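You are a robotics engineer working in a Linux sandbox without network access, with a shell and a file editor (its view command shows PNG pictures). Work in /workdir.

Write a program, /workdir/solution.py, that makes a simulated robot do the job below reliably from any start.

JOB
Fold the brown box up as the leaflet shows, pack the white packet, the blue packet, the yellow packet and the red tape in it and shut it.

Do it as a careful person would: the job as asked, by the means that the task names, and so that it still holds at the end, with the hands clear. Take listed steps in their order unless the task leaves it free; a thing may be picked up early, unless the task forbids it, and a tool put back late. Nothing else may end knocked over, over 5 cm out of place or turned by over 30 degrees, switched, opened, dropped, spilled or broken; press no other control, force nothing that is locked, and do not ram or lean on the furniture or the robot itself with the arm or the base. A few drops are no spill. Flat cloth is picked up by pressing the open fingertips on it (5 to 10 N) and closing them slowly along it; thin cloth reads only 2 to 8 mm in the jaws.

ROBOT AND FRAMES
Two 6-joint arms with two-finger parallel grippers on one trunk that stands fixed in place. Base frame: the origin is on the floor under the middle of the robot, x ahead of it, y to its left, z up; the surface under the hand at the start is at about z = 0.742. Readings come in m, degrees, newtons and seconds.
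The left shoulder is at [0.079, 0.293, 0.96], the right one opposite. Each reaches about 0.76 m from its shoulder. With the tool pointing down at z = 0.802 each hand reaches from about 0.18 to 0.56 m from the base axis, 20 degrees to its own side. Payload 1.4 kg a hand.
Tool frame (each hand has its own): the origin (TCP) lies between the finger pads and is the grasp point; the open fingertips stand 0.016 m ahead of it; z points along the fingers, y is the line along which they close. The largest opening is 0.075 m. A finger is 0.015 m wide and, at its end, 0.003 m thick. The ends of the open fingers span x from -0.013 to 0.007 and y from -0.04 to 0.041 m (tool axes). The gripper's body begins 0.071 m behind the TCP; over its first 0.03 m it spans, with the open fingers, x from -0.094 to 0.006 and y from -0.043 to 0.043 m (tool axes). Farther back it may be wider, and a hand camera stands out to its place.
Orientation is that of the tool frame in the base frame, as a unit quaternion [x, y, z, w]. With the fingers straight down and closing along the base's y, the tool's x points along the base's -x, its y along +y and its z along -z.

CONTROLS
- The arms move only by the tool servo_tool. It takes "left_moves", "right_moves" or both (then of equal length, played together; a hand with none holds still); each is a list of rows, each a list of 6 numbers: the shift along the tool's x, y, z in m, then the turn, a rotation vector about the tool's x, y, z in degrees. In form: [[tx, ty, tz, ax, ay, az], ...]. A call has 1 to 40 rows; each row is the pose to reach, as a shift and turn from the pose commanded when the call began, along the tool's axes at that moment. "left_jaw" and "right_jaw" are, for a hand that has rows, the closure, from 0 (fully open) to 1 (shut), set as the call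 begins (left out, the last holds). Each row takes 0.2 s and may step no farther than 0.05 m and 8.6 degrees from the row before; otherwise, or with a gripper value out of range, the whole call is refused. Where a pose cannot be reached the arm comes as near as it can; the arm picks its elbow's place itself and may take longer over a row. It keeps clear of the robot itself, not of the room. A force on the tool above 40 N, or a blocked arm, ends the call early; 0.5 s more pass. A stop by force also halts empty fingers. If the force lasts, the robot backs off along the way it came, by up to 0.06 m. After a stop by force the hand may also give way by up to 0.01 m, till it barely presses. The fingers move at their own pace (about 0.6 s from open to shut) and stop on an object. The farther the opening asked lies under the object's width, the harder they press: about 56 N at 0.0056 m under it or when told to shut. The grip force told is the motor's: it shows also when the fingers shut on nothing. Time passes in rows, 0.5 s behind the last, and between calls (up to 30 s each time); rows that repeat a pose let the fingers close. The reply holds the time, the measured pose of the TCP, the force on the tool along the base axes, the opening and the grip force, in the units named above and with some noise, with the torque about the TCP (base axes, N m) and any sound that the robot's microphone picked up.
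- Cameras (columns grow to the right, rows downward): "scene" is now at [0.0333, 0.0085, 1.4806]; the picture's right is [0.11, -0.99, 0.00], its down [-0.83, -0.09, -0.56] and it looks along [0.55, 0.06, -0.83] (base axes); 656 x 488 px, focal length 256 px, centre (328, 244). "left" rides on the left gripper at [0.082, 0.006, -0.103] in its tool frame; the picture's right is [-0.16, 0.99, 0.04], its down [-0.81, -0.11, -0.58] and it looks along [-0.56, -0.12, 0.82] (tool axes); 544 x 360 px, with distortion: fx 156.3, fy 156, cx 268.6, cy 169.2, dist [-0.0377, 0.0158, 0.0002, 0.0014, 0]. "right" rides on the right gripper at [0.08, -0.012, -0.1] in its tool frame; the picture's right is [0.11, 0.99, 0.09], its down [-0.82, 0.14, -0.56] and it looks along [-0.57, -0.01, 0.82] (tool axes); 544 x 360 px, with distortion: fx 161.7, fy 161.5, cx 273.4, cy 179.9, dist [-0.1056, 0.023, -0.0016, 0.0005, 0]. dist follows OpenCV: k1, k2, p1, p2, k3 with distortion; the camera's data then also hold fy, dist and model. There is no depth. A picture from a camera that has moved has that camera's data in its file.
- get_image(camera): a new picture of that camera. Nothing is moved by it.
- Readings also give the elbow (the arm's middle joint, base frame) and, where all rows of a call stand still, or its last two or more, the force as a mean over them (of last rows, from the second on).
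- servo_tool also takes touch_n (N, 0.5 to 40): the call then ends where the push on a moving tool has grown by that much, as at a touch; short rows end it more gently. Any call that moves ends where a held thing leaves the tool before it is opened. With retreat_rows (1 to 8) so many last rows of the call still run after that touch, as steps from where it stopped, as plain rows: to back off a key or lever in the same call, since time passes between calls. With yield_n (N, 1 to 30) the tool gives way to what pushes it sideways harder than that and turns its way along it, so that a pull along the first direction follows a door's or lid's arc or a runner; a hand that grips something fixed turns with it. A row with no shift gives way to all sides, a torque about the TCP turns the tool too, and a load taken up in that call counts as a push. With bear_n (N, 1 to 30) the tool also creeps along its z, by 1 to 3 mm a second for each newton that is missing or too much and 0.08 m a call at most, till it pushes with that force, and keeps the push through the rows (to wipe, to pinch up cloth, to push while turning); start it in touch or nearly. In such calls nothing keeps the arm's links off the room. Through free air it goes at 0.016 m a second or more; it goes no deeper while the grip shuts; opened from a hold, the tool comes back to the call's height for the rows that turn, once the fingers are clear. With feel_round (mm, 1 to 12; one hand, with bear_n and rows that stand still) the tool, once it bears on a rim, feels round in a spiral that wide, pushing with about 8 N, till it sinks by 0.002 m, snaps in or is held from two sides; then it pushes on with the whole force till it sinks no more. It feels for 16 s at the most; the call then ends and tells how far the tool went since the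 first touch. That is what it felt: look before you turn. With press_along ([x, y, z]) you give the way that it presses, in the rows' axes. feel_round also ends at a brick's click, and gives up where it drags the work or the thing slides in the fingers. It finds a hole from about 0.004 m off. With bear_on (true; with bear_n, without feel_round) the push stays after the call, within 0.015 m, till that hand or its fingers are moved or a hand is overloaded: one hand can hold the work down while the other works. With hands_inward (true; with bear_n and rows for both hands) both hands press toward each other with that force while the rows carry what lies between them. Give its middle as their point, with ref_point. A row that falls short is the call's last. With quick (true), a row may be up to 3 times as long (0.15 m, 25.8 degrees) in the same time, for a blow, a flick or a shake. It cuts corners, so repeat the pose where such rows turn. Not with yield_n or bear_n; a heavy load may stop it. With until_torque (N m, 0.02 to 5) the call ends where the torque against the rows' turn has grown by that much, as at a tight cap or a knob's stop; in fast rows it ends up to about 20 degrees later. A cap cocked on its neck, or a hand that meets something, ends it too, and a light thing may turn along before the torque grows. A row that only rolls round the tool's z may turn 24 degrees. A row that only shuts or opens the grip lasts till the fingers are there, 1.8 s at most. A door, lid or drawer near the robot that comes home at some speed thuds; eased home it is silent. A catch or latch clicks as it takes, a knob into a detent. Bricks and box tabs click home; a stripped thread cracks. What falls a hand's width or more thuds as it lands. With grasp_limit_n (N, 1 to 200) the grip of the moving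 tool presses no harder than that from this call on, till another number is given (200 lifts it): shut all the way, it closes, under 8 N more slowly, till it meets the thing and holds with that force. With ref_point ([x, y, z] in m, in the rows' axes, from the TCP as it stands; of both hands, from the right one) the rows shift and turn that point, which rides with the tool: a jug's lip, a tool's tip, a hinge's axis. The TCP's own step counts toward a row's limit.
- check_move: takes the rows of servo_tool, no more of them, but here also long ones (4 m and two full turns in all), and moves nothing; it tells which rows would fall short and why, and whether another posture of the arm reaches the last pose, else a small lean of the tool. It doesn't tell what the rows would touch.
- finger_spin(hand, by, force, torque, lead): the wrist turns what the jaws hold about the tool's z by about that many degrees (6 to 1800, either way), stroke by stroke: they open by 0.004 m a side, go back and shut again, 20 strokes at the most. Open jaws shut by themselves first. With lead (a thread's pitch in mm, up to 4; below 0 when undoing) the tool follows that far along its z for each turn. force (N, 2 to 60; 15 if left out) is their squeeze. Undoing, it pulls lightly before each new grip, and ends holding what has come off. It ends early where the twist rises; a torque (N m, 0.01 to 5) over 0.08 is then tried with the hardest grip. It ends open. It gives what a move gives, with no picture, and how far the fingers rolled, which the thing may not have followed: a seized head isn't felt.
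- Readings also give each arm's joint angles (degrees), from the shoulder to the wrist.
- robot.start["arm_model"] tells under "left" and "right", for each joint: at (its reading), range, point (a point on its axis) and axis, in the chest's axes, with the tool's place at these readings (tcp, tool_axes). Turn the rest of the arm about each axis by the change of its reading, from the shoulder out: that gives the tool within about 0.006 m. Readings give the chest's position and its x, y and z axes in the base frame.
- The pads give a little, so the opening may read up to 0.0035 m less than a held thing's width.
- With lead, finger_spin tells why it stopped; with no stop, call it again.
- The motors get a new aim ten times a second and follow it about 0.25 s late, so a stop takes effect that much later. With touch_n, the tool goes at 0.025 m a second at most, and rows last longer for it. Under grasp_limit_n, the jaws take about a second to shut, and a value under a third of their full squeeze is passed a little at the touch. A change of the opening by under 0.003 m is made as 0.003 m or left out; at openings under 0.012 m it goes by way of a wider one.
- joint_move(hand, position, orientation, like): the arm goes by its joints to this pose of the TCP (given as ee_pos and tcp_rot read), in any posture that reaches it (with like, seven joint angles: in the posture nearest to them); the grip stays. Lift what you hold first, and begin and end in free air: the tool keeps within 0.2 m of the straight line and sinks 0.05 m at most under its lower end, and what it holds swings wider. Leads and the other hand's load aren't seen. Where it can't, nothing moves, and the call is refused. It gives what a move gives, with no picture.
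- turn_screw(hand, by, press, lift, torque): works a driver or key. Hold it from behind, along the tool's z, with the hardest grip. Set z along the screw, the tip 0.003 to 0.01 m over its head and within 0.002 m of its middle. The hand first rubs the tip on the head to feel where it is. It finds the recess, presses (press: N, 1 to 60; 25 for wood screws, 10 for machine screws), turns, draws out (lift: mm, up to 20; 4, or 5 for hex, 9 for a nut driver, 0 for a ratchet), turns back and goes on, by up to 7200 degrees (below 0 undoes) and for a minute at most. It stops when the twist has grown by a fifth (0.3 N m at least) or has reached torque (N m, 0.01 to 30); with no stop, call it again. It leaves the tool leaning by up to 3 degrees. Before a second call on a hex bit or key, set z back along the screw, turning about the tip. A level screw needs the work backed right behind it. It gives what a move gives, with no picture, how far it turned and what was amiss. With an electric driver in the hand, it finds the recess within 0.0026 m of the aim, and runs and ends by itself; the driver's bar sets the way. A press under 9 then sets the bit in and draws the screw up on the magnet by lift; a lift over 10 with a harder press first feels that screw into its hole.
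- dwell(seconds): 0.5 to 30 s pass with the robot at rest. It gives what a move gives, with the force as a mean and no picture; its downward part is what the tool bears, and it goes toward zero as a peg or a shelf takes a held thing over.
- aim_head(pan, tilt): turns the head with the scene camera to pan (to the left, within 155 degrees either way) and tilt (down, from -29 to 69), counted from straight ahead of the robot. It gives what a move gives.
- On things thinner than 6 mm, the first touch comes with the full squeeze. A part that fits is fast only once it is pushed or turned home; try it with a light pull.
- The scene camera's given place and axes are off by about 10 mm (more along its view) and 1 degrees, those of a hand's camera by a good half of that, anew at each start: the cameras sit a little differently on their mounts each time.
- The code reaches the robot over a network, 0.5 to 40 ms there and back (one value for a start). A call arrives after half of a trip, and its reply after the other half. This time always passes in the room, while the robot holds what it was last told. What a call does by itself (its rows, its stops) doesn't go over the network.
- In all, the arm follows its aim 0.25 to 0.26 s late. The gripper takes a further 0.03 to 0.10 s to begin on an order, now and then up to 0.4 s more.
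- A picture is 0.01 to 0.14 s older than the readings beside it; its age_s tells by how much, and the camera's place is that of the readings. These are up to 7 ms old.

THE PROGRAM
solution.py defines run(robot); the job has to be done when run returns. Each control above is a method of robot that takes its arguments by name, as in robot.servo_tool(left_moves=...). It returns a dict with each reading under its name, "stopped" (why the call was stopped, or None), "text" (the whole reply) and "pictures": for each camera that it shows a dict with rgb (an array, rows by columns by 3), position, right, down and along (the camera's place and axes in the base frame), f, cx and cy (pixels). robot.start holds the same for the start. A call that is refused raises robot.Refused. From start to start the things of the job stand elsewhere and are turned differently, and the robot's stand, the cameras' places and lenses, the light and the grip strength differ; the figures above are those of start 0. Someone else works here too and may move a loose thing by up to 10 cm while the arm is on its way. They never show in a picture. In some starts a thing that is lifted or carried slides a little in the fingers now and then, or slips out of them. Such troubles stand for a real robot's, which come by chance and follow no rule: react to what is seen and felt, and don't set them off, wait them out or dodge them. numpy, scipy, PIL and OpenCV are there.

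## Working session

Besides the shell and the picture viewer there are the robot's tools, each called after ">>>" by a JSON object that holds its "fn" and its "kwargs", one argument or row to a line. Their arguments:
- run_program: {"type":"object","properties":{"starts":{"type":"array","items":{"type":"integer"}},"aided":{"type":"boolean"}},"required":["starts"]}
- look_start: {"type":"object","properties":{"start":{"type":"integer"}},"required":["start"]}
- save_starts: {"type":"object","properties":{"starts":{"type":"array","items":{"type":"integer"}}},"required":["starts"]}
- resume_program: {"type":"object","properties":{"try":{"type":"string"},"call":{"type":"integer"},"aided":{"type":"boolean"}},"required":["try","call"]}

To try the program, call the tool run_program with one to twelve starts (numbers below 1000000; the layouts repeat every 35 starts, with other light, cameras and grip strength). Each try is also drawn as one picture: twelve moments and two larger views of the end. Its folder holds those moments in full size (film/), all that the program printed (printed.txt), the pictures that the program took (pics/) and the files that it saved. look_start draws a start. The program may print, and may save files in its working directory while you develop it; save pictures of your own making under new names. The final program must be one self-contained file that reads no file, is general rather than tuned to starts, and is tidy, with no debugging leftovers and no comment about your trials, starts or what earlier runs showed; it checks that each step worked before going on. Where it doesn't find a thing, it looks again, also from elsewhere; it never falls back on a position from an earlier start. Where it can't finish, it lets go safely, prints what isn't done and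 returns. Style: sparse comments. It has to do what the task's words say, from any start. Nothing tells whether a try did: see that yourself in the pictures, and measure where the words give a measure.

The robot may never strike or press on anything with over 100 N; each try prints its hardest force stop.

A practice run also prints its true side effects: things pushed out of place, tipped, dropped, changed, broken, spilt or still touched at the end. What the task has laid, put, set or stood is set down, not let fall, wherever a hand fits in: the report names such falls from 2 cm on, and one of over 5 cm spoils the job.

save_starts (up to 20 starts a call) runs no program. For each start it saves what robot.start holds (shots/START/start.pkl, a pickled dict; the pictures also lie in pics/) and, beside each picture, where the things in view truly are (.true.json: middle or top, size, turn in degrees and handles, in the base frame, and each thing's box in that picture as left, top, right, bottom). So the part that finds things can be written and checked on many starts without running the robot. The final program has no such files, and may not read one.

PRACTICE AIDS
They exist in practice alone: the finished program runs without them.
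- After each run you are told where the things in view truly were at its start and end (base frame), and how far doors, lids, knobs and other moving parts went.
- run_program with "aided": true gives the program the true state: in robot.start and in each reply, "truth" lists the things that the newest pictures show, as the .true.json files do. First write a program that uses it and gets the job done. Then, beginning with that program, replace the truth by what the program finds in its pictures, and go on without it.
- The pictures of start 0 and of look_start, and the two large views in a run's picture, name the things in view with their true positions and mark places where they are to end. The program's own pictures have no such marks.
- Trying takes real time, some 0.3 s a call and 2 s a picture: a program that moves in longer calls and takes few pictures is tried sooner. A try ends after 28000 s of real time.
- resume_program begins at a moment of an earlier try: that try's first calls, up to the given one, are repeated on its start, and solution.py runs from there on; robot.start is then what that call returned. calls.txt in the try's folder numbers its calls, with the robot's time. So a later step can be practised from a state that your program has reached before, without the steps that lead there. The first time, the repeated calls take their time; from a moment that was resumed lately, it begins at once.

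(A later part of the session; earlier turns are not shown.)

```bash
cd /workdir; sed -n 621,1080p solution.py
```

```text
    motion = frame([change[0] * MM, change[1] * MM, 0]) @ about(0.06 * EY, UP, change[2])
    return Carton(box.pose @ motion, {**box.angles, **{name: box.angles[name] + more for name, more in zip(names, change[3:])}})


def sharpness(view, box, name, found=1):
    """The inverse variance with which a picture tells a crease's angle."""
    pixels, normals, weights = edges(view, box, 0)
    rates = ((edges(view, altered(box, [name], [0, 0, 0, 1]), 0)[0] - pixels) * normals).sum(1) / view.shrink
    shares = weights * found * ~CREASES * np.isin(OWNERS, [NAMES.index(each) for each in family(name)])
    return shares @ (rates / (0.4 + 0.2 * weights)) ** 2 / (shares.sum() + 6)


def silhouette(view, borders, shrink=1):
    """The part of a picture that polygons, given in the camera's frame, cover."""
    mask = np.zeros(np.array(view.hidden.shape) // shrink, np.uint8)
    points = np.vstack(borders)
    ahead = points[:, 2] > 0.4 * np.hypot(points[:, 0], points[:, 1])
    points[:, 2] = np.maximum(points[:, 2], 0.4 * np.hypot(points[:, 0], points[:, 1]))
    pixels, start = np.int32(16 * ((view.pixels(points) + 0.5) / shrink - 0.5)), 0
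    for border in borders:
        if ahead[start:start + len(border)].any():
            cv2.fillPoly(mask, [pixels[start:start + len(border)]], 1, shift=4)
        start += len(border)
    return mask


def box_borders(view, box):
    seen = invert(view.pose)
    return [apply(seen @ box.frames[name], border * MM) for name, border in zip(PANELS, BORDERS)]


def chroma(rgb):
    return -np.diff(np.log(rgb + 6), axis=-1)


def bare_table(view, table, shrink=1):
    """The part of a picture that shows the table before the leaflet."""
    tile = corners((0, 50), (0, 50), [0])[[0, 1, 3, 2]]
    tiles = corners(range(5, 350, 50), range(-400, 400, 50), [0])[:, None] + tile
    return silhouette(view, apply(invert(view.pose) @ table, tiles * MM), shrink) > 0


def tints(views, box, table):
    """The colours of the table and of the card as a camera sees them."""
    found = [], []
    for view in views:
        card = silhouette(view, box_borders(view, box)) > 0
        for colours, mask in zip(found, (bare_table(view, table) & ~card, card)):
            colours.append(chroma(view.rgb[mask & (view.hidden == 0)]))
    return [np.median(np.vstack(colours), 0) for colours in found]


class Evidence:
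    """What a picture says for and against the states that the box may be in."""

    def __init__(self, view, table, tint):
        self.view, self.tint, self.shrink = view, tint, view.shrink
        rgb, hidden = (cv2.resize(image, None, fx=1 / self.shrink, fy=1 / self.shrink, interpolation=cv2.INTER_AREA) for image in (view.rgb, view.hidden))
        axis = (tint[1] - tint[0]) / np.sum((tint[1] - tint[0]) ** 2)
        warmth, hue = np.moveaxis((chroma(rgb) - tint[0]) @ np.array([axis, axis[::-1] * [1, -1]]).T, -1, 0)
        card = np.clip(5 * np.minimum(warmth - 0.5, 0.25 + 0.25 * warmth - np.abs(hue)), -1, 1)
        card = np.where(card < 0, card, card * np.where(bare_table(view, table, self.shrink), 0.8, 0.1))
        self.cover = np.float32(card * np.clip(rgb.sum(2) / 60 - 0.5, 0, 1) * (hidden == 0))
        logs = cv2.GaussianBlur(np.log(rgb + 15), (0, 0), 0.8)
        dx, dy = (cv2.Sobel(logs, -1, *order, scale=0.125) for order in ((1, 0), (0, 1)))
        self.grain = np.dstack([(dx * dx - dy * dy).sum(2), 2 * (dx * dy).sum(2)]) / ((dx * dx + dy * dy).sum(2, keepdims=True) + 0.004)
        self.roots = np.sqrt(view.rgb + 5)

    def across(self, pixels, normals):
        """From 1 where the picture has an edge with the given normal to -1 where it has one along it."""
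        grain, (x, y) = sample(self.grain, (pixels + 0.5) / self.shrink - 0.5), np.moveaxis(normals, -1, 0)
        return grain[..., 0] * (x * x - y * y) + grain[..., 1] * 2 * x * y

    def matches(self, box):
        pixels, normals, weights = edges(self.view, box)
        return self.across(pixels, normals), weights

    def score(self, box, finely=True):
        score = 0.2 * np.vdot(self.cover, np.float32(silhouette(self.view, box_borders(self.view, box), self.shrink)))
        if finely:
            matches, weights = self.matches(box)
            score += (matches - np.where(CREASES, 0.25, 0.45)) @ weights
        return score

    def trace(self, box, reach):
        """The nearest edges in the picture."""
        pixels, normals, weights = edges(self.view, box)
        steps = np.arange(-reach * self.shrink - 2, reach * self.shrink + 2.1, 0.5)
        lines = pixels[:, None] + steps[:, None] * normals[:, None]
        profile = sum(sample(self.roots, lines + k * self.shrink * normals[:, None, ::-1] * [1, -1]) for k in (-1, 0, 1)) / 3
        slope = np.linalg.norm(ndimage.gaussian_filter1d(profile, 1.4, axis=1, order=1), axis=2)
        peaks = (slope[:, 4:-4] >= slope[:, 3:-5]) & (slope[:, 4:-4] >= slope[:, 5:-3])
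        peak = (peaks * slope[:, 4:-4] / (1 + (steps[4:-4] / reach / self.shrink) ** 2)).argmax(1)
        before, top, after = (slope[np.arange(len(peak)), peak + k] for k in (3, 4, 5))
        shift = steps[peak + 4] + 0.25 * np.clip((before - after) / (before - 2 * top + after - 1e-9), -2, 2)
        return pixels + shift[:, None] * normals, normals, weights * peaks.any(1) * np.clip(top / 0.5 - 0.2, 0, 1) * np.where(CREASES, 0.3, 1)


class Fit:
    """A search for the state of the box that fits the pictures best."""

    def __init__(self, evidence, box):
        self.evidence, self.box, self.leads, self.agreed = evidence, box, {}, 0

    def score(self, box, finely=True):
        return sum(each.score(box, finely) for each in self.evidence)

    def slide(self, steps, finely=True):
        best = self.score(self.box, finely)
        for step in steps:
            changes = list(np.vstack([np.eye(3), -np.eye(3)]) * [step, step, step / 3])
            for _ in range(40):
                for k, change in enumerate(changes):
                    box = altered(self.box, [], change)
                    if (score := self.score(box, finely)) > best:
                        best, self.box, changes = score, box, changes[k:] + changes[:k]
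                        break
                else:
                    break

    def swing(self, name, back=None, reluctance=5):
        """Tries a crease at all its angles; another may bend back by as much."""
        low, high = (-50, 115) if "ear" in name else (-3, 108)
        changes = np.arange(-200, 200, 4.0)
        changes = changes[(changes == 0) | (np.abs(self.box.angles[name] + changes - (low + high) / 2) < (high - low) / 2)]
        if back:
            changes = changes[(changes == 0) | (np.abs(self.box.angles[back] - changes - 50) < 55)]
        boxes = [altered(self.box, [name, back][:1 + bool(back)], [0, 0, 0, change, -change]) for change in changes]
        scores = np.array([self.score(box) for box in boxes]) - reluctance * np.minimum(np.abs(changes) / 30, 1)
        self.box = boxes[scores.argmax()]
        if not back:
            self.leads[name] = scores.max() - scores[np.abs(changes - changes[scores.argmax()]) > 14].max()
        return abs(changes[scores.argmax()]) > 6

    def refine(self, spreads):
        """Fits the pose and the angles to the edges; the spreads say how freely each angle may change."""
        names, start, count = list(spreads), self.box, 3 + len(spreads)
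        stiffness = np.diag(np.r_[6, 6, 2, list(spreads.values()), [0.3] * 2 * len(self.evidence)] ** -2.0)
        state = np.zeros(len(stiffness))
        nearby = [altered(start, names, change) for change in np.eye(count)]
        slopes = [np.dstack([edges(each.view, box, 0)[0] for box in nearby]) - edges(each.view, start, 0)[0][..., None] for each in self.evidence]
        for reach in (2.5, 1.5, 1.5):
            rows = []
            for k, (each, slope) in enumerate(zip(self.evidence, slopes)):
                found, normals, weights = each.trace(self.box, reach)
                rates = np.c_[np.einsum("ni,nij->nj", normals, slope) / each.shrink, np.kron(np.eye(len(slopes))[k], normals)]
                misses = ((found - edges(each.view, self.box)[0]) * normals).sum(1) / each.shrink + rates[:, :count] @ state[:count]
                rows.append(np.c_[rates, misses, weights][weights > 0])
            rates, misses, weights = np.hsplit(np.vstack(rows), [-2, -1])
            for _ in range(5):
                weighted = rates * weights / (1 + ((misses - rates @ state[:, None]) / (0.3 * reach)) ** 2)
                state = np.linalg.solve(weighted.T @ rates + stiffness, weighted.T @ misses[:, 0])
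            self.box = altered(start, names, state[:count])

    def agreement(self):
        """For each panel: how much of its cut edges should show, and how much of that does."""
        matches, weights = np.hstack([each.matches(self.box) for each in self.evidence])
        owners, weights = np.tile(OWNERS, len(self.evidence)), weights * np.tile(~CREASES, len(self.evidence))
        return [np.bincount(owners, weights * share, len(PANELS)) for share in (1, matches > 0.4)]

    def doubt(self, name):
        """How many degrees a crease's angle may be off."""
        told = sum(sharpness(each.view, self.box, name, each.matches(self.box)[0] > 0.3) for each in self.evidence)
        return max((told + 1e-3) ** -0.5, 10 - self.leads.get(name, 10))

    def roam(self):
        """Searches far and wide."""
        boxes = [altered(self.box, [], change) for change in corners(range(-180, 181, 20), range(-240, 241, 20), range(-60, 61, 10))]
        self.box = max(boxes, key=lambda box: self.score(box, False))
        return self

    def descend(self, names, steps):
        self.slide(steps, False)
        for _ in range(3):
            changed = [self.swing(name) for name in names]
            changed += [self.swing(PANELS[name].parent, name) for name in names if PANELS[name].parent in names and "ear" not in name and "wing" not in name]
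            before = self.box.pose
            self.slide((4, 1.5))
            if gap(before, self.box.pose)[0] < 0.003 and (len(names) < 2 or not any(changed)):
                break
        return self.box, dict(self.leads)

    def run(self, names, fixed=()):
        """Fits the pose and the named creases, and others only where the pictures speak against them."""
        def spreads():
            return {name: 6 if name in self.leads else 0.6 for name, angle in self.box.angles.items()
                    if name in self.leads or abs(angle) > 4 and name not in fixed}

        ends = [Fit(self.evidence, self.box).descend(names, steps) for steps in ((), (16, 6))]
        self.box, self.leads = max(ends, key=lambda end: self.score(end[0]))
        self.refine(spreads())
        shown, found = self.agreement()
        for name, odd in zip(PANELS, found < 0.5 * shown - 4):
            if odd and name not in names and abs(self.box.angles[name]) > 4 and not self.swing(name, reluctance=90 if name in fixed else 30):
                del self.leads[name]
        if len(self.leads) > len(names):
            self.refine(spreads())
        shown, found = self.agreement()
        self.agreed = found.sum() / (shown.sum() + 30)
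        return self


# ---------------------------------------------------------------- finding the things

# The colours of each thing's body and printed band against the table's: red over green, green over blue, brightness.
PRINTS = {"white packet": ((0.04, 0.02, 0.48), (0.19, 0.06, 0.12)), "blue packet": ((-0.17, -0.15, 0.22), (-0.17, -0.22, -0.05)),
          "yellow packet": ((0.17, 0.72, 0.15), (0.09, 0.1, -0.2)), "red tape": ((0.95, 0.08, -0.3), (0.95, 0.08, -0.3))}
COLOUR_STEPS = np.float32([0.06, 0.07, 0.12])
GRID = corners(range(0, 480, 6), range(-402, 438, 6), [15]).reshape(80, 140, 3) * MM


def off_hue(colours, hue):
    """How far colours are from a hue, which may be paler or stronger."""
    (x, y), (u, v) = np.moveaxis(colours[..., :2], -1, 0), np.moveaxis(hue[..., :2], -1, 0)
    share = np.clip((x * u + y * v) / (u * u + v * v), 0.65, 1.6)
    return (x - share * u) ** 2 + (y - share * v) ** 2


class Sighting:
    """What a picture says of the things that lie on the table or in the box."""

    def __init__(self, evidence, table, box, tall):
        view = self.view = evidence.view
        self.evidence, self.seen, self.card = evidence, invert(view.pose) @ table, (evidence.tint[1] - evidence.tint[0]) / COLOUR_STEPS[:2]
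        for points in tall:
            view.hide(apply(invert(view.pose), points[points[:, 2] > table[2, 3] + 0.022]), 1)
        hues, clipped = chroma(view.rgb) - evidence.tint[0], view.rgb > 250
        hues[(hues < 0) & clipped[..., :2] | (hues > 0) & clipped[..., 1:]] = 0
        colours = np.float32(np.dstack([hues, np.log(view.rgb.sum(2) + 18)]) / COLOUR_STEPS)
        self.colours = [np.dstack([cv2.GaussianBlur(colours, (0, 0), k / 2), ndimage.morphological_gradient(colours[..., 2], 2 * k + 1)]) for k in (1, 2, 3, 4)]
        self.masks = np.dstack([view.hidden, cv2.erode(silhouette(view, box_borders(view, box)), np.ones((5, 5)))])
        colours, on_card, ground = self.at(GRID, 0)
        ground &= on_card | (np.hypot(colours[..., 0], colours[..., 1]) < 1)
        ground &= ndimage.morphological_gradient(colours[..., 2], 3) < 1.5
        self.light = ndimage.gaussian_filter(ground * colours[..., 2], 6) / ndimage.gaussian_filter(ground + 1e-6, 6)

    def at(self, points, blur):
        """The colours at points of the table's frame, whether card is behind them, and whether they are in sight."""
        local = np.float32(points) @ np.float32(self.seen[:3, :3].T) + np.float32(self.seen[:3, 3])
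        pixels = self.view.pixels(local)
        masks = sample(self.masks, pixels) > 0
        return sample(self.colours[blur], pixels), masks[..., 1], self.view.shows(local, 1) & ~masks[..., 0]

    def likeness(self, name, points, wanted, light, blur=0):
        """From -1 where points look like the ground or another thing to 1 where they have the wanted colours."""
        colours, on_card, shown = self.at(points, blur)
        colours[..., 2] -= light
        wanted = wanted / COLOUR_STEPS
        rivals = [self.card] + [PRINTS[other][0] / COLOUR_STEPS for other in PRINTS if other not in (name, "white packet")]
        ground = np.min([off_hue(colours, hue) for hue in rivals] + [np.sum(colours[..., :3] ** 2, -1) + 99 * on_card], 0)
        miss = off_hue(colours, wanted) + np.fmax(np.abs(colours[..., 2] - wanted[..., 2]) - 2 - 2 * on_card, 0) ** 2
        return (ground - miss) / (ground + miss + 2) * shown, np.tanh(colours[..., 3] / 3) * shown, shown

    def scores(self, thing, places):
        """For each of the places (x, y, turn): how well the thing fits, how its body's colour does, and how much of that shows."""
        eye = invert(self.seen)[:3, 3] - [*places[:, :2].mean(0), 0]
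        scale = self.view.focal[0] * MM / np.linalg.norm(eye)
        cell = np.argmin(np.linalg.norm(GRID[..., :2] - places[:, :2].mean(0), axis=2))
        spins = Rotation.from_rotvec(places[:, 2:] * UP, degrees=True).as_matrix().transpose(0, 2, 1)
        origins = (places * [1, 1, 0])[:, None]

        (body, band), height = np.array(PRINTS[thing.name]), thing.size[2] * MM * UP
        edge, ways = rim(thing.outline, 6.9)
        outward = np.cross(ways, UP)
        top = np.vstack([edge - 3 * outward, edge[::2] - 8 * outward[::2] if thing.round else edge[::2] * [0.6, 0.45, 0]])
        banded = (top[:, 1] > 0.14 * thing.size[1]) & (thing.size[2] < 25) & (not thing.round)
        border = corners(np.linspace(-0.42, 0.42, 8) * thing.size[0], 0.14 * thing.size[1] + np.array([-1.5, 2]), [0])
        top, edge, border = (points * MM @ spins + origins for points in (top, edge, border))
        ways, outward = ways @ spins, outward @ spins
        facing = (outward @ unit(eye) > 0.08)[..., None]

        like = partial(self.likeness, thing.name, light=self.light.flat[cell], blur=min(int(2.5 * scale), 3))
        printed, busy, shown = like(top + height, np.where(banded[:, None], band, body))
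        sides, around = (like(points, body * [1, 1, np.nan]) for points in (edge + height / 2, edge + height * ~facing + (3 + 1 / scale) * MM * outward))
        fits = printed @ np.where(banded, 0.6, 1) + (busy - 0.5 * shown) @ banded
        fits += 0.5 * (sides[0] * facing[..., 0] - np.maximum(around[0], around[1]) + 0.3 * around[2]).sum(1)
        colours, _, clear = self.at(border + height, 0)
        fits += 1.5 * banded.any() * (np.tanh((colours[:, ::2, 2] - colours[:, 1::2, 2]) / 2 - 0.3) * clear[:, ::2] * clear[:, 1::2]).sum(1)
        for weight, points in ((1, edge + height), (0.6 * facing[..., 0], edge)):
            pixels, ahead = (self.view.pixels(apply(self.seen, points + shift * ways)) for shift in (0, MM))
            fits -= (weight * (self.evidence.across(pixels, unit(ahead - pixels)) + 0.15) * self.at(points, 0)[2]).sum(1)
        return np.array([fits / len(banded), printed[:, ~banded].mean(1), shown.mean(1)]) * np.clip(5 * scale * unit(eye)[2] - 0.4, 0, 3)


def locate(sightings, thing, place, widths=(13, 6, 3, 1.5)):
    """The best place near a given one: how well it fits, how plainly it is seen and how like the thing it is coloured."""
    wide = widths[0] > 6
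    shifts = np.linspace(-widths[0], widths[0], 5 + 2 * wide) * MM
    places = place + corners(shifts, shifts, [0] if thing.round else range(0, 360, 15) if wide else shifts * 1800)
    fits, colours, shown = sum(sighting.scores(thing, places) for sighting in sightings)
    if len(widths) == 1:
        k = np.argmax(fits)
        return SimpleNamespace(place=places[k], size=thing.size, fit=fits[k] / (shown[k] + 0.2), shown=shown[k], colour=colours[k] / (shown[k] + 0.2))
    sectors = (places[:, 2] - place[2] + 40) // 90
    starts = [places[np.argmax(np.where(sectors == sector, fits, -99))] for sector in set(sectors)]
    return max((locate(sightings, thing, start, widths[1:]) for start in starts), key=lambda found: found.fit * found.shown ** 0.5)


def likely_places(sightings, name, free):
    """The places where the pictures show most of a thing's colour."""
    likeness = sum(np.maximum(each.likeness(name, GRID, PRINTS[name][0], each.light)[0], -0.3) for each in sightings)
    likeness = ndimage.gaussian_filter(likeness, 2.8) - ndimage.gaussian_filter(likeness, 7) / 2
    peaks = np.where((likeness == ndimage.maximum_filter(likeness, 7)) & free, likeness, -9)
    return GRID.reshape(-1, 3)[np.argsort(-peaks, None)[:3]] * [1, 1, 0]


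# ---------------------------------------------------------------- robot

SEEN_FINGER = np.array([[3, 0, 0], [-4, 0, 0], [3, 3, 0], [-4, 3, 0], [8, 0, -70], [8, 34, -70], [-35, 0, -70], [-35, 28, -70], [5, 5, -90], [-60, 0, -90]]) * MM
SEEN_PALM = corners((-94, 8), (-48, 48), (-85, -125)) * MM
PLATE = corners((-0.06, 0.125), (-0.405, 0.405), [0.893])


class Rig:
    def __init__(self, robot):
        self.robot = robot
        start = robot.start
        self.arms = [Arm(name, start["arm_model"][name], start["chest position"]) for name in ("left", "right")]
        self.left, self.right = self.arms
        self.head, self.clicks = np.eye(4), 0
        self.note(start)
        for arm in self.arms:
            arm.aim = arm.goal = arm.read
            arm.bracket = invert(arm.read) @ View(start["pictures"][arm.name]).given

    def note(self, reply):
        for arm in self.arms:
            axes = Rotation.from_quat(reply[arm.name + "_tcp_rot"]).as_matrix()
            arm.read = frame(reply[arm.name + "_ee_pos"], axes) @ TIP
            arm.opening, arm.force = reply[arm.name + "_opening"], np.array(reply[arm.name + "_wrist_force"])
        return self.hear(reply)

    def hear(self, reply):
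        self.clicks += sum(line.count("click") for line in reply["text"].splitlines() if line.startswith("heard"))
        return reply

    def dwell(self, seconds):
        self.note(self.robot.dwell(seconds=seconds))

    def shape(self, arm, pose, opening):
        angles = arm.solve(pose)[0]
        return Shape(arm, angles, opening, arm.base(angles))

    def look(self, arm=None):
        name = arm.name if arm else "scene"
        view = View(self.hear(self.robot.get_image(camera=name))["pictures"][name])
        if arm:
            angles = arm.inverse(view.given @ invert(arm.bracket))[0]
            view.arm, view.angles = arm, angles + arm.sag(angles) - SAG * arm.torques(angles, arm.push)
        view.pose = view.placed(self.head)
        view.hide(apply(invert(view.pose), PLATE))
        for other in self.arms:
            if other is arm:
                finger = SEEN_FINGER + EY * arm.opening / 2
                for body in (SEEN_PALM, finger, finger * [1, -1, 1]):
                    view.hide(apply(invert(arm.bracket @ arm.mount), body))
            else:
                for body in self.shape(other, other.pose, other.opening).bodies():
                    view.hide(apply(invert(view.pose), body))
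        return view

    def jump(self, arm, pose):
        tcp = arm.forward(arm.motors(pose)[0]) @ invert(TIP)
        try:
            self.note(self.robot.joint_move(hand=arm.name, position=tcp[:3, 3].tolist(),
                                            orientation=Rotation.from_matrix(tcp[:3, :3]).as_quat().tolist()))
        except self.robot.Refused:
            arm.aim, arm.goal = arm.read, arm.pose
            raise Setback(f"the {arm.name} arm doesn't get to its place")
        arm.aim, arm.goal = tcp @ TIP, pose

    def send(self, rows, jaws=None, **options):
        """Plays rows of motor-side poses."""
        count = max(len(r) for r in rows.values())
        rows = {arm: r + [r[-1]] * (count - len(r)) for arm, r in rows.items()}
        for first in range(0, count, 40):
            call = dict(options)
            for arm, poses in rows.items():
                steps = [TIP @ invert(arm.aim) @ pose @ invert(TIP) for pose in poses[first:first + 40]]
                call[arm.name + "_moves"] = [[*map(float, s[:3, 3]), *map(float, turn_vector(s[:3, :3]))] for s in steps]
                if jaws and arm in jaws:
                    call[arm.name + "_jaw"] = float(np.clip(1 - jaws[arm] / 0.075, 0, 1))
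            reply = self.note(self.robot.servo_tool(**call))
            short = reply["stopped"] or "out of reach" in reply["text"]
            for arm, poses in rows.items():
                arm.aim = poses[first:first + 40][-1]
            for arm in self.arms if reply["stopped"] else rows if short else ():
                arm.aim, arm.goal, arm.push = arm.read, arm.pose, np.zeros(6)
            if short:
                break
        return reply

    def move(self, paths, speed=0.08, jaws=None, wait=0, **options):
        """Moves the fingertips in straight lines. A path's entry is a pose, or a pose with the force to push with."""
        paths = {arm: [(arm.goal, arm.push)] + [w if isinstance(w, tuple) else (w, np.zeros(6))
                                                for w in (p if isinstance(p, list) else [p])] for arm, p in paths.items()}
        rows, last = {arm: [] for arm in paths}, {arm: arm.motors(arm.goal)[0] for arm in paths}
        for k in range(1, max(map(len, paths.values()))):
            legs = {arm: (*p[min(k - 1, len(p) - 1)], *p[min(k, len(p) - 1)]) for arm, p in paths.items()}
            count = int(1 + max(max(gap(a, b)[0] / (0.2 * speed), gap(a, b)[1] / 7 + np.linalg.norm(f - g) / 4)
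                                for a, f, b, g in legs.values()))
            for arm, (a, f, b, g) in legs.items():
                for share in np.arange(1, count + 1) / count:
                    arm.goal, arm.push = blend(a, b, share), f + share * (g - f)
                    angles, give = arm.motors(arm.goal, arm.push)
                    arm.lead, last[arm] = np.clip(arm.lead + 2 * (angles - last[arm]), -FRICTION, FRICTION), angles
                    rows[arm].append(arm.forward(angles + give + arm.lead))
        return self.send({arm: r + r[-1:] * wait for arm, r in rows.items()}, jaws, **options)

    def swing(self, arm, pose, route=(), opening=None):
        """Moves by the joints, through the postures of a route. Near the table the hand sinks only slowly."""
        stops = [arm.inverse(arm.aim)[0], *(angles - arm.offsets for angles in route), arm.motors(pose)[0]]
        arm.goal, arm.push, arm.lead = pose, np.zeros(6), np.clip(stops[-1] - stops[-2], -FRICTION, FRICTION)
        stops[-1], rows = stops[-1] + arm.lead, []
        for a, b in zip(stops, stops[1:]):
            for count in range(1, 200):
                poses = [arm.forward(angles) for angles in np.linspace(a, b, count + 1)]
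                if all(np.all(np.less(gap(p, q), (0.035, 8))) and min(p[2, 3], 0.9) - q[2, 3] < 0.013 for p, q in zip(poses, poses[1:])):
                    break
            rows += poses[1:] + poses[-1:]
        return self.send({arm: rows}, None if opening is None else {arm: opening})

    def settle(self, arm, pose, within=0.001, tries=3):
        for _ in range(tries):
            miss = pose[:3, 3] - arm.pose[:3, 3]
            if np.linalg.norm(miss) < within:
                break
            self.move({arm: frame(miss) @ arm.goal}, wait=1)

    def parked(self, arm):
        side = 1 if arm is self.left else -1
        return frame([0.2, 0.52 * side, 1.0], turn(UP * 55 * side) @ turn(-7 * EY) @ DOWN)

    def out(self, arm):
        return gap(arm.goal, self.parked(arm))[0] > 0.02


# ---------------------------------------------------------------- planning


class Stance:
    """A hand's pose and opening, the force and torque that it pushes with, and the box as it then is."""

    def __init__(self, pose, opening=0.0, push=(), box=None):
        self.pose, self.opening, self.push, self.box = pose, opening, np.r_[push, np.zeros(6)][:6], box

    def but(self, **changes):
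        return Stance(**{**vars(self), **changes})

    def shifted(self, shift):
        return self.but(pose=frame(shift) @ self.pose, push=())

    def backed(self, distance):
        return self.shifted(-distance * self.pose[:3, 2])


class Straddle(SimpleNamespace):
    """A way to hold the jaws across a crease. Places are (out, up) in mm from the crease."""

    def at(self, inner, tilt, opening, press=0.0, share=0.0, moment=0.0, drag=0.0):
```

```bash
cd /workdir; sed -n 1081,1480p solution.py
```

```text
        """The inner fingertip at a place; the press acts that share of the way to the outer one."""
        axes = turn(tilt * EX)
        across = axes[:, 1] * opening * MM
        middle = np.r_[self.along, inner] * MM + across / 2 + axes[:, 2] * 7.5 * MM * abs(sind(self.lean))
        pose = self.hinge @ frame(middle, axes @ turn(self.lean * EY) @ turn(self.flip * UP) @ DOWN)
        torque = np.cross(self.hinge[:3, :3] @ across * (share - 0.5), -press * UP) + moment * self.hinge[:3, 0]
        return Stance(pose, opening * MM, np.r_[-press * UP - drag * self.hinge[:3, 1], torque])

    def around(self, box, name, radius, opening=0.0):
        """The fingers to both sides of a panel, that far from its crease."""
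        way = Straddle(**{**vars(self), "hinge": box.frames[name] @ PANELS[name].hinge})
        return way.at((radius, opening / 2), -90, opening).but(box=box)


class Poke(SimpleNamespace):
    """A way to hold the fingers, with fixed axes, against the card."""

    EDGES = np.vstack([np.linspace(FINGER[k], FINGER[k + 4], 25) * [1, sign, 1] for k in (1, 3) for sign in (1, -1)])

    def at(self, place, press=0.0, opening=0.0):
        """The fingertips' lowest corner at the height of a place."""
        rise = np.abs(self.axes[2, :2]) @ [0.0075, 0.003 + opening / 2]
        return Stance(frame(place + rise * UP, self.axes), opening, -press * UP)

    def against(self, box, name, point, force=0.0, palm=False, opening=0.0):
        """At a point (mm, in the hinge's frame) of a panel's outer face."""
        panel, face = PANELS[name], box.frames[name]
        axes = face[:3, :3].T @ self.axes
        tip = apply(panel.hinge, np.r_[point, 0] * MM) - np.sign(self.axes[2, 1]) * axes[:, 1] * opening / 2
        hand = np.vstack([self.EDGES, *[KNUCKLE, KNUCKLE * [1, -1, 1]] * palm])
        edges = (tip + np.vstack([hand + np.sign(hand) * EY * opening / 2, *[PALM] * palm]) @ axes.T) / MM
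        sunk = np.max(edges[panel.outside(edges) < 0, 2]) + CARD / 2
        return Stance(frame(apply(face, tip - sunk * MM * UP), self.axes), opening, force * face[:3, 2], box)


def first(ways, what):
    for way in ways:
        return way
    raise NoWay(f"no hand gets at {what}")


class Planner(Rig):
    demand, whim, setbacks, snag, ignored = 0.0, 0.0, 0, 0, ()
    random = np.random.default_rng(0)

    def other(self, arm):
        return self.left if arm is self.right else self.right

    def straddles(self, name, places, leans=(0,), tilts=(0,), arms=None):
        hinge = self.box.crease(name)[0]
        return [Straddle(arm=arm, hinge=hinge, along=along, flip=flip, lean=lean, tilt=tilt,
                         cost=abs(lean) / 60 + abs(along - places[0]) / 400 + (tilts[0] - tilt) / 25)
                for arm, along, flip, lean, tilt in product(arms or self.arms, places, (0, 180), leans, tilts)]

    def pokes(self, place, leans=(15, 0, 30, 42), rolls=(0, -45, 45, -90, 90), banks=(0,), arms=None):
        """Ways that lean out from the shoulder."""
        ways = []
        for arm, lean, roll, bank in product(arms or self.arms, leans, rolls, banks):
            heading = np.degrees(np.arctan2(*(place - arm.points[0])[1::-1]))
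            axes = turn(heading * UP) @ turn(-lean * EY) @ turn(bank * EX) @ turn(roll * UP) @ DOWN
            ways.append(Poke(arm=arm, axes=axes, place=place, cost=(abs(lean - leans[0]) + abs(bank)) / 60 + abs(roll) / 400))
        return ways

    def squared(self, arm, tilts, leans=(0, 15, -15, 30, -30, 40), spins=(0, 180), **more):
        """Ways that are square to the box: tilted toward its front and leaning toward its right."""
        return [Poke(arm=arm, axes=self.box.pose[:3, :3] @ turn(tilt * EX) @ turn(lean * EY) @ turn(spin * UP) @ DOWN,
                     cost=abs(lean) / 60 + abs(tilt - tilts[0]) / 40, **more) for tilt, lean, spin in product(tilts, leans, spins)]

    def clutter(self, but=()):
        return np.vstack([self.beyond] + [thing.cloud for name, thing in self.things.items() if name not in (*but, *self.ignored)])

    def on_table(self, points):
        """How far inside the table's edges points lie."""
        local = apply(invert(self.table), points)[..., :2]
        return np.min(np.minimum(local - TABLE[0] * MM, TABLE[2] * MM - local))

    def room(self, arm, angles, opening, cloud, touched, others):
        """How free a posture is: under 0 it is barred, from 1 on it is roomy."""
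        shape = Shape(arm, angles, opening, arm.base(angles))
        lowest = min(shape.corners[8:, 2].min(), (shape.balls[:, 2] - shape.RADII).min())
        farthest = max((shape.corners @ self.table[:3, 0]).max(), (shape.balls @ self.table[:3, 0] + shape.RADII).max())
        rooms = (shape.from_trunk() - 0.02, shape.distance(self.leaflet) - 0.01, lowest - self.table[2, 3] - 0.006,
                 self.table[:3, 3] @ self.table[:3, 0] + TABLE[1, 0] * MM - farthest,
                 min(map(shape.from_arm, others)) - 0.025, 2 * (shape.distance(cloud) - 0.003),
                 2 * (shape.distance(touched, fingers=False) - 0.003))
        return min(rooms) / 0.015

    def ease(self, arm, path, touched, others):
        """The least room along a path of stances, looked for first where the last path was barred."""
        least, rolls = 1.0, np.zeros(len(path))
        for k in np.roll(range(len(path)), -self.snag):
            stance, box = path[k], path[k].box or self.box
            angles, margin = arm.solve(stance.pose)
            if margin > 0 and np.any(stance.push):
                (asked, give), force = arm.motors(stance.pose, stance.push), stance.push[:3]
                asked = asked + give
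                margin = min(margin, arm.margin(asked), 8 * (24.6 - np.abs(give).max()))
                least = min(least, Shape(arm, asked, stance.opening).from_trunk() / 0.015 - 1)
                if force[2] < -6:
                    least = min(least, self.on_table(stance.pose[:3, 3] + np.cross(force, stance.push[3:]) / (force @ force)) / 0.015 - 0.7)
            least, rolls[k] = min(least, (margin - 1) / 8), angles[5]
            if least >= self.demand:
                cloud = np.vstack([self.clutter(touched), box.cloud(set(PANELS) - set(touched))])
                least = min(least, self.room(arm, angles, stance.opening, cloud, box.cloud(set(PANELS) & set(touched)), others))
            if least < self.demand:
                self.snag = k
                return -1
        return -1 if np.any(np.abs(np.diff(rolls)) > 120) else least

    def ranked(self, ways, path, touched=(), beside=None):
        """The ways that are free along their paths, best first. The other arm is parked or at the stances beside."""
        others = {self.other(arm): [self.shape(arm, stance.pose, stance.opening) for stance in beside or [Stance(self.parked(arm))]]
                  for arm in self.arms}
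        whim = max(self.whim, 0.4 * min(self.setbacks - 1, 3))
        queue = sorted((way.cost - 1 + whim * self.random.random(), k, False) for k, way in enumerate(ways))
        while queue:
            cost, k, tried = heapq.heappop(queue)
            way = ways[k]
            if tried:
                yield way
                continue
            way.path = path(way)
            ease = self.ease(way.arm, way.path, touched, others[way.arm])
            if ease >= self.demand:
                heapq.heappush(queue, (cost + 1 - ease, k, True))

    def pins(self, way, spots, force, beside=None):
        """Ways for the other hand to hold the box down at one of the spots (mm on the flat blank)."""
        def path(pin):
            stance = pin.at(pin.place, force)
            return [stance.backed(0.08), stance.backed(0.04), *(stance.but(box=other.box) for other in beside[1:] if other.box), stance]

        beside = beside or way.path[::len(way.path) // 6 + 1] + way.path[-1:]
        ways = [pin for spot in spots for pin in self.pokes(apply(self.box.pose, np.r_[spot, CARD / 2] * MM),
                                                            banks=(0, -20, 20, -35, 35), arms=[self.other(way.arm)])]
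        touched = {name for name, panel in PANELS.items() if panel.outside(np.array(spots)).min() < 0}
        return self.ranked(ways, path, touched, beside)

    def pinned(self, ways, spots, force):
        return ((way, pin) for way in islice(ways, 3) for pin in self.pins(way, spots, force))

    def travel(self, arm, stance):
        """Takes a hand through free air to a stance."""
        start, end = arm.solve(arm.goal)[0], arm.solve(stance.pose)[0]
        other = self.shape(self.other(arm), self.other(arm).goal, self.other(arm).opening)
        cloud, opening, table = np.vstack([self.clutter(), self.box.cloud()]), max(arm.opening, stance.opening or 0), self.table[2, 3]

        def room(angles):
            tips = apply(arm.base(angles) @ arm.forward(angles), [[0, -opening / 2, 0], [0, opening / 2, 0]])
            return min(self.room(arm, angles, opening, cloud, cloud[:0], [other]), (tips[:, 2].min() - table) / 0.015)

        def raised(pose, height):
            place = np.r_[pose[:2, 3], max(pose[2, 3], table + height)]
            return np.clip(arm.solve(frame(place, pose[:3, :3]))[0], *(arm.range + [10, -10]).T)

        def drawn_in(angles, posture):
            return np.r_[angles[0], posture, angles[5]]

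        routes = [[]] + [[raised(arm.goal, h), raised(stance.pose, h)] for h in (0.1, 0.15, 0.22)]
        routes += [[route[0], drawn_in(start, posture), drawn_in(end, posture), route[1]]
                   for posture in ([15, 95, 65, 90], [-10, 105, 50, 90], [-20, 85, 50, 90]) for route in routes[1:3]]
        ends, best = (room(start), room(end)), (-np.inf, None)
        for tries in range(300):
            if tries >= len(routes):
                varied = (best[1] or routes[1]) + self.random.normal(size=(len(best[1]) or 2, 6)) * [8, 12, 12, 15, 8, 15]
                routes.append(list(np.clip(varied, *(arm.range + [10, -10]).T)))
            stops = [start, *routes[tries], end]
            path = np.vstack([np.linspace(a, b, int(np.max(np.abs(b - a) / [2, 2, 2, 5, 5, 8])) + 2) for a, b in zip(stops, stops[1:])])
            away = [np.max(np.abs(path - angles) / [4, 4, 4, 10, 10, 20], 1) for angles in (start, end)]
            wanted = np.minimum(1.5, np.minimum(ends[0] + away[0] / 2, ends[1] + away[1] / 2) - 0.3)
            spare = np.inf
            for k in self.random.permutation(len(path)):
                if (spare := min(spare, room(path[k]) - wanted[k])) <= best[0]:
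                    break
            else:
                best = spare, routes[tries]
            if best[0] >= -tries / 400:
                break
        if best[0] < -1.6:
            raise NoWay(f"the {arm.name} arm has no free way")
        reply = self.swing(arm, stance.pose, best[1], stance.opening)
        if reply["stopped"] or "leant" in reply["text"]:
            raise Setback(f"the {arm.name} arm met something on its way")
        if np.abs(arm.inverse(arm.read)[0] - arm.motors(stance.pose)[0]).max() > 0.8:
            self.jump(arm, stance.pose)

    def park(self, *arms):
        for arm in arms:
            if self.out(arm):
                self.travel(arm, Stance(self.parked(arm), None))

    def go(self, arm, *stances, **options):
        """Goes through stances. A stop because something has left the jaws slackens both arms; they take up their stances again."""
        jaws, other = options.pop("jaws", {arm: stances[-1].opening}), self.other(arm)
        paths, kept = {arm: [(stance.pose, stance.push) for stance in stances]}, [(other.goal, other.push)]
        for _ in range(4):
            stopped = self.move(paths, jaws=jaws, **options)["stopped"]
            if "held thing" not in (stopped or "") or arm.opening < 0.0012:
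                break
            paths = {arm: paths[arm][-1:], other: kept}
        if stopped:
            raise Setback(f"the {arm.name} hand was stopped")

    def land(self, arm, above, stance):
        """Comes down to a stance and lets its push build up."""
        self.travel(arm, above)
        self.go(arm, stance.shifted(0.005 * unit((above.pose - stance.pose)[:3, 3])))
        self.settle(arm, arm.goal)
        light = unit(stance.push) * min(np.linalg.norm(stance.push), 4.5)
        self.go(arm, *(stance.but(push=light * k / 3) for k in range(4)), stance, speed=0.013, wait=1)

    def leave(self, arm, above):
        self.go(arm, above.but(pose=blend(arm.goal, above.pose, 0.02)), above)

    def lift_off(self, arm, above):
        """Draws the open jaws off the card. Card that springs against them would be taken along, so they open wider on the way."""
        self.go(arm, above.but(pose=blend(arm.goal, above.pose, 0.3), opening=0.075), wait=2)
        self.go(arm, above, jaws=None)

    def insist(self, arm, stance, most, what):
        """Goes to a stance against a load, pushing with as much as it takes up to a limit."""
        for _ in range(5):
            push = arm.push + 0.7 * arm.lack()
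            self.go(arm, stance.but(push=push * most / max(np.linalg.norm(push), most)), speed=0.04)
            if gap(arm.pose, arm.goal)[0] < 0.005:
                break
        if gap(arm.pose, arm.goal)[0] > 0.012 or arm.opening > stance.opening + 0.005:
            raise Setback(what + " jams")

    def withdraw(self):
        """Takes the load off the hands, then lets go and takes them off the work."""
        stances = {arm: Stance(arm.pose, min(arm.opening + 0.024 * (arm.opening > 0.0005), 0.075))
                   for arm in self.arms if self.out(arm)}
        if stances:
            rise = np.clip(self.table[2, 3] + 0.1 - min(arm.pose[2, 3] for arm in stances), 0.01, 0.1)
            self.move({arm: [here.pose, here.backed(0.003).pose] for arm, here in stances.items()}, wait=2)
            for back, up in ((0.005, 0), (rise / 2, rise / 2)):
                self.move({arm: here.backed(back).shifted(up * UP).pose for arm, here in stances.items()},
                          jaws={arm: here.opening for arm, here in stances.items()}, wait=2, grasp_limit_n=200)


# ---------------------------------------------------------------- looking

INSIDE = np.array([[-70, -68], [70, 76]])  # mm of the floor that the wings and the flap leave free
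STANDING = {"front wall": 90, "wall top": 90, "inner wall": 90}
LOCKED = dict.fromkeys([*STANDING, "left side", "right side", "left front ear", "right front ear"], 90)


class Watcher(Planner):
    def __init__(self, robot):
        super().__init__(robot)
        self.box, self.table, self.head_sees = None, None, True
        self.things, self.tints, self.lenses, self.unsettled = {}, {}, {}, set()

    def packed(self, thing):
        local = apply(invert(self.box.pose), thing.cloud)[:, :2] / MM
        return np.all(local > INSIDE[0] - 9) and np.all(local < INSIDE[1] + 9)

    def place(self, box):
        """Takes the box to be elsewhere, with what is in it."""
        motion = box.pose @ invert(self.box.pose)
        self.things = {name: thing.moved(motion) if self.packed(thing) else thing for name, thing in self.things.items()}
        self.box = box

    def vantages(self, arm, points, region, low, high):
        """Free poses in a region, with their postures, from which a hand's camera sees most of some points."""
        random, cloud = np.random.default_rng(0), np.vstack([self.clutter(), self.box.cloud()])
        others = [self.shape(self.other(arm), self.parked(self.other(arm)), 0.075)]
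        for tries in range(8000):
            place = apply(region, random.uniform(low, high))
            heading = np.degrees(np.arctan2(*(place - arm.points[0])[1::-1]))
            pitch, lean, roll = random.uniform([-55, -40, -95], [15, 40, 95])
            pose = frame(place, turn(heading * UP) @ turn(pitch * EY) @ turn(lean * EX) @ turn(roll * UP) @ DOWN)
            seen = apply(invert(pose @ arm.bracket), points)
            x, y = (seen[:, :2] / np.maximum(seen[:, 2:], 1e-3)).T
            if np.mean((np.abs(x) < 1.5) & (y > -0.95) & (y < np.where(np.abs(x) > 0.9, 0.8, 0))) > 0.62 - tries / 50000:
                angles, margin = arm.inverse(pose)
                if margin > 6 and arm.steadiness(angles) > 0.15 and self.room(arm, angles, 0.075, cloud, cloud, others) > 1.3:
                    yield angles, pose

    def survey_poses(self, arm):
        """Poses that show the blank to the hand's camera with the joints set as differently as may be."""
        edge = apply(self.box.pose, rim(OUTLINE, 15)[0] * MM)
        found = list(islice(self.vantages(arm, edge, self.box.pose, [-0.1, -0.3, 0.09], [0.18, 0.3, 0.18]), 80))
        chosen = found[:1]
        while len(chosen) < min(7, len(found)):
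            chosen.append(max(found, key=lambda f: min(np.linalg.norm((f[0] - c[0]) / [20, 25, 30, 25, 25, 60]) for c in chosen)))
        return [pose for _, pose in sorted(chosen, key=lambda c: c[0][5])]

    def find_table(self, view):
        near = self.box.pose @ frame([-0.22, 0.08, -CARD / 2 * MM], turn(180 * UP))
        leaflet = seek(view, 5 * np.log(view.rgb.min(2) + 10), LEAFLET, near, (150, 280, 39), STAND)
        table = seek(view, 3 * np.log(view.rgb.sum(2) + 30), TABLE, leaflet @ frame([-0.355, 0, 0]), (30, 30, 3))
        self.furnish(table, leaflet)

    def furnish(self, table, leaflet):
        """Sets up what the arms keep clear of: the leaflet and whatever may stand beyond the table's ends."""
        self.table = table
        self.leaflet = apply(leaflet @ STAND, corners(np.linspace(-210, 210, 29), np.linspace(0, 307, 21), [0]) * MM)
        low = corners(range(-150, 500, 20), (435, 455, 480, 505, 540, 580, 630, 690), [0])
        low[:, 2] = np.clip(low[:, 1] - 425, 15, 80)
        tall = apply(STAND, corners(np.linspace(-210, 210, 15), np.linspace(0, 330, 14), [0])) + [275, 700, 0]
        beyond = np.vstack([low[(low[:, 0] < 300) | (low[:, 1] < 500)], tall]) * MM
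        self.beyond = apply(table, np.vstack([beyond, beyond * [1, -1, 1]]))

    def outlooks(self):
        """Pictures of the whole table: first by the head's camera, then by the hands'."""
        for pan, tilt in ((-15, 60), (5, 55), (-30, 52)):
            self.robot.aim_head(pan=pan, tilt=tilt)
            yield self.look()
        for arm, y, heading in ((self.right, -0.18, -10), (self.left, -0.03, -30), (self.right, -0.28, -30)):
            self.jump(arm, frame([0.38, y, 1.04], turn(heading * UP) @ turn(-28 * EY) @ DOWN))
            view = self.look(arm)
            self.jump(arm, self.parked(arm))
            yield view

    def find_blank(self):
        for view in self.outlooks():
            warmth = 15 * (view.rgb[..., 0] - view.rgb[..., 2]) / (view.rgb.sum(2) + 30)
            box = seek(view, warmth, OUTLINE, frame([0.45, 0, 0.7435], turn(180 * UP)), (300, 480, 180))
            if trace_blank(view, box, (8, 5, 3, 2) if view.arm else (5, 3, 2)):
                self.box = Carton(box)
                self.find_table(view)
                return view
        raise Failed("the box's blank is not in sight")

    def survey(self):
        """Finds the blank and uses it as a target to calibrate the arms and cameras. Tells whether that worked."""
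        views, box = [self.find_blank()], self.box.pose
        self.head_sees = views[0].arm is None
        for arm in self.arms:
            for pose in self.survey_poses(arm):
                with suppress(NoWay, Setback):
                    self.travel(arm, Stance(pose, 0.075))
                    views.append(self.look(arm))
            self.park(arm)
        if self.head_sees:
            views.append(self.look())
        for reaches in ((30, 25, 16, 10, 6, 3, 2), (12, 6, 3, 2, 2)):
            traced = [(view, trace) for view in views if (trace := trace_blank(view, box, reaches if view.arm else (5, 3, 2)))]
            if len(traced) < 6 or sum(view.arm is None for view, _ in traced) < 2 * self.head_sees:
                return False
            self.head, box, misses = calibrate(self.arms, box, traced)
            for _ in range(3):
                if np.abs(misses).max() > 3.5:
                    worst = traced[np.abs(misses).max(1).argmax()][0].arm
                    fewer = [traced[:k] + traced[k + 1:] for k, (view, _) in enumerate(traced) if view.arm is worst]
                    traced = min(fewer, key=lambda rest: np.abs(calibrate(self.arms, box, rest)[2]).sum())
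                    self.head, box, misses = calibrate(self.arms, box, traced)
            for view in views:
                view.pose = view.placed(self.head)
        self.box = Carton(box)
        self.find_table(views[0])
        for arm in self.arms:
            arm.goal = arm.pose
        for camera in {view.camera for view in views}:
            own = [view for view in views if view.camera == camera]
            self.tints[camera], self.lenses[camera] = tints(own, self.box, self.table), min(own, key=lambda view: view.hidden.sum())
        counts = [sum(view.arm is arm for view, _ in traced) for arm in (None, *self.arms)]
        return np.abs(misses).max() < 5 and np.all(np.greater_equal(counts, (2 * self.head_sees, 3, 3)))

    def evidence(self, arm=None):
        view = self.look(arm)
        return Evidence(view, self.table, self.tints[view.camera])

    def peek(self, points, merit, earlier):
        """Looks at some points from the best new place, if any has merit."""
        found, middle = [], frame(points.mean(0))
        for arm in self.arms:
            view, ready = copy(self.lenses[arm.name]), self.out(arm)
            for _, pose in islice(self.vantages(arm, points, middle, [-0.17, -0.17, 0.06], [0.1, 0.17, 0.17]), 80):
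                view.pose = pose @ arm.bracket @ arm.mount
                novelty = min([0.15] + [gap(view.pose, each.view.pose)[0] for each in earlier]) / 0.15
                found.append((merit(view) * novelty * (1 + ready), arm, pose))
        for worth, arm, pose in sorted(found, key=lambda entry: -entry[0])[:5]:
            if worth > 0.02:
                with suppress(NoWay, Setback):
                    self.park(self.other(arm))
                    self.travel(arm, Stance(pose, 0.075))
                    return [self.evidence(arm)]
        return []

    def overview(self, earlier=()):
        """Looks at the whole box: by the head's camera if that is of use, else by a hand's."""
        if self.head_sees:
            return [self.evidence()]
        return self.peek(self.box.cloud()[::30], lambda view: np.mean(edges(view, self.box)[2] > 0), earlier)

    def watch(self, angles=(), still=False, fixed=()):
        """Sees how the box and the things are now. The angles are those expected of the creases just worked on; the fixed ones are known."""
        angles, fixed = dict(angles), dict(fixed)
        if self.clicks and self.box.bent(angles).angles["inner wall"] > 60:
            fixed.update(LOCKED)
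        expected = self.box.bent({**angles, **fixed})
        names = [name for name, panel in PANELS.items() if name not in fixed and (name in angles or "ear" in name and angles.get(panel.parent, 0) > 80)]
        evidence = [self.evidence(arm) for arm in self.arms if self.out(arm) and not arm.push.any()]
        if self.head_sees or not still:
            evidence += self.overview(evidence)
        if not evidence:
            return set()
```

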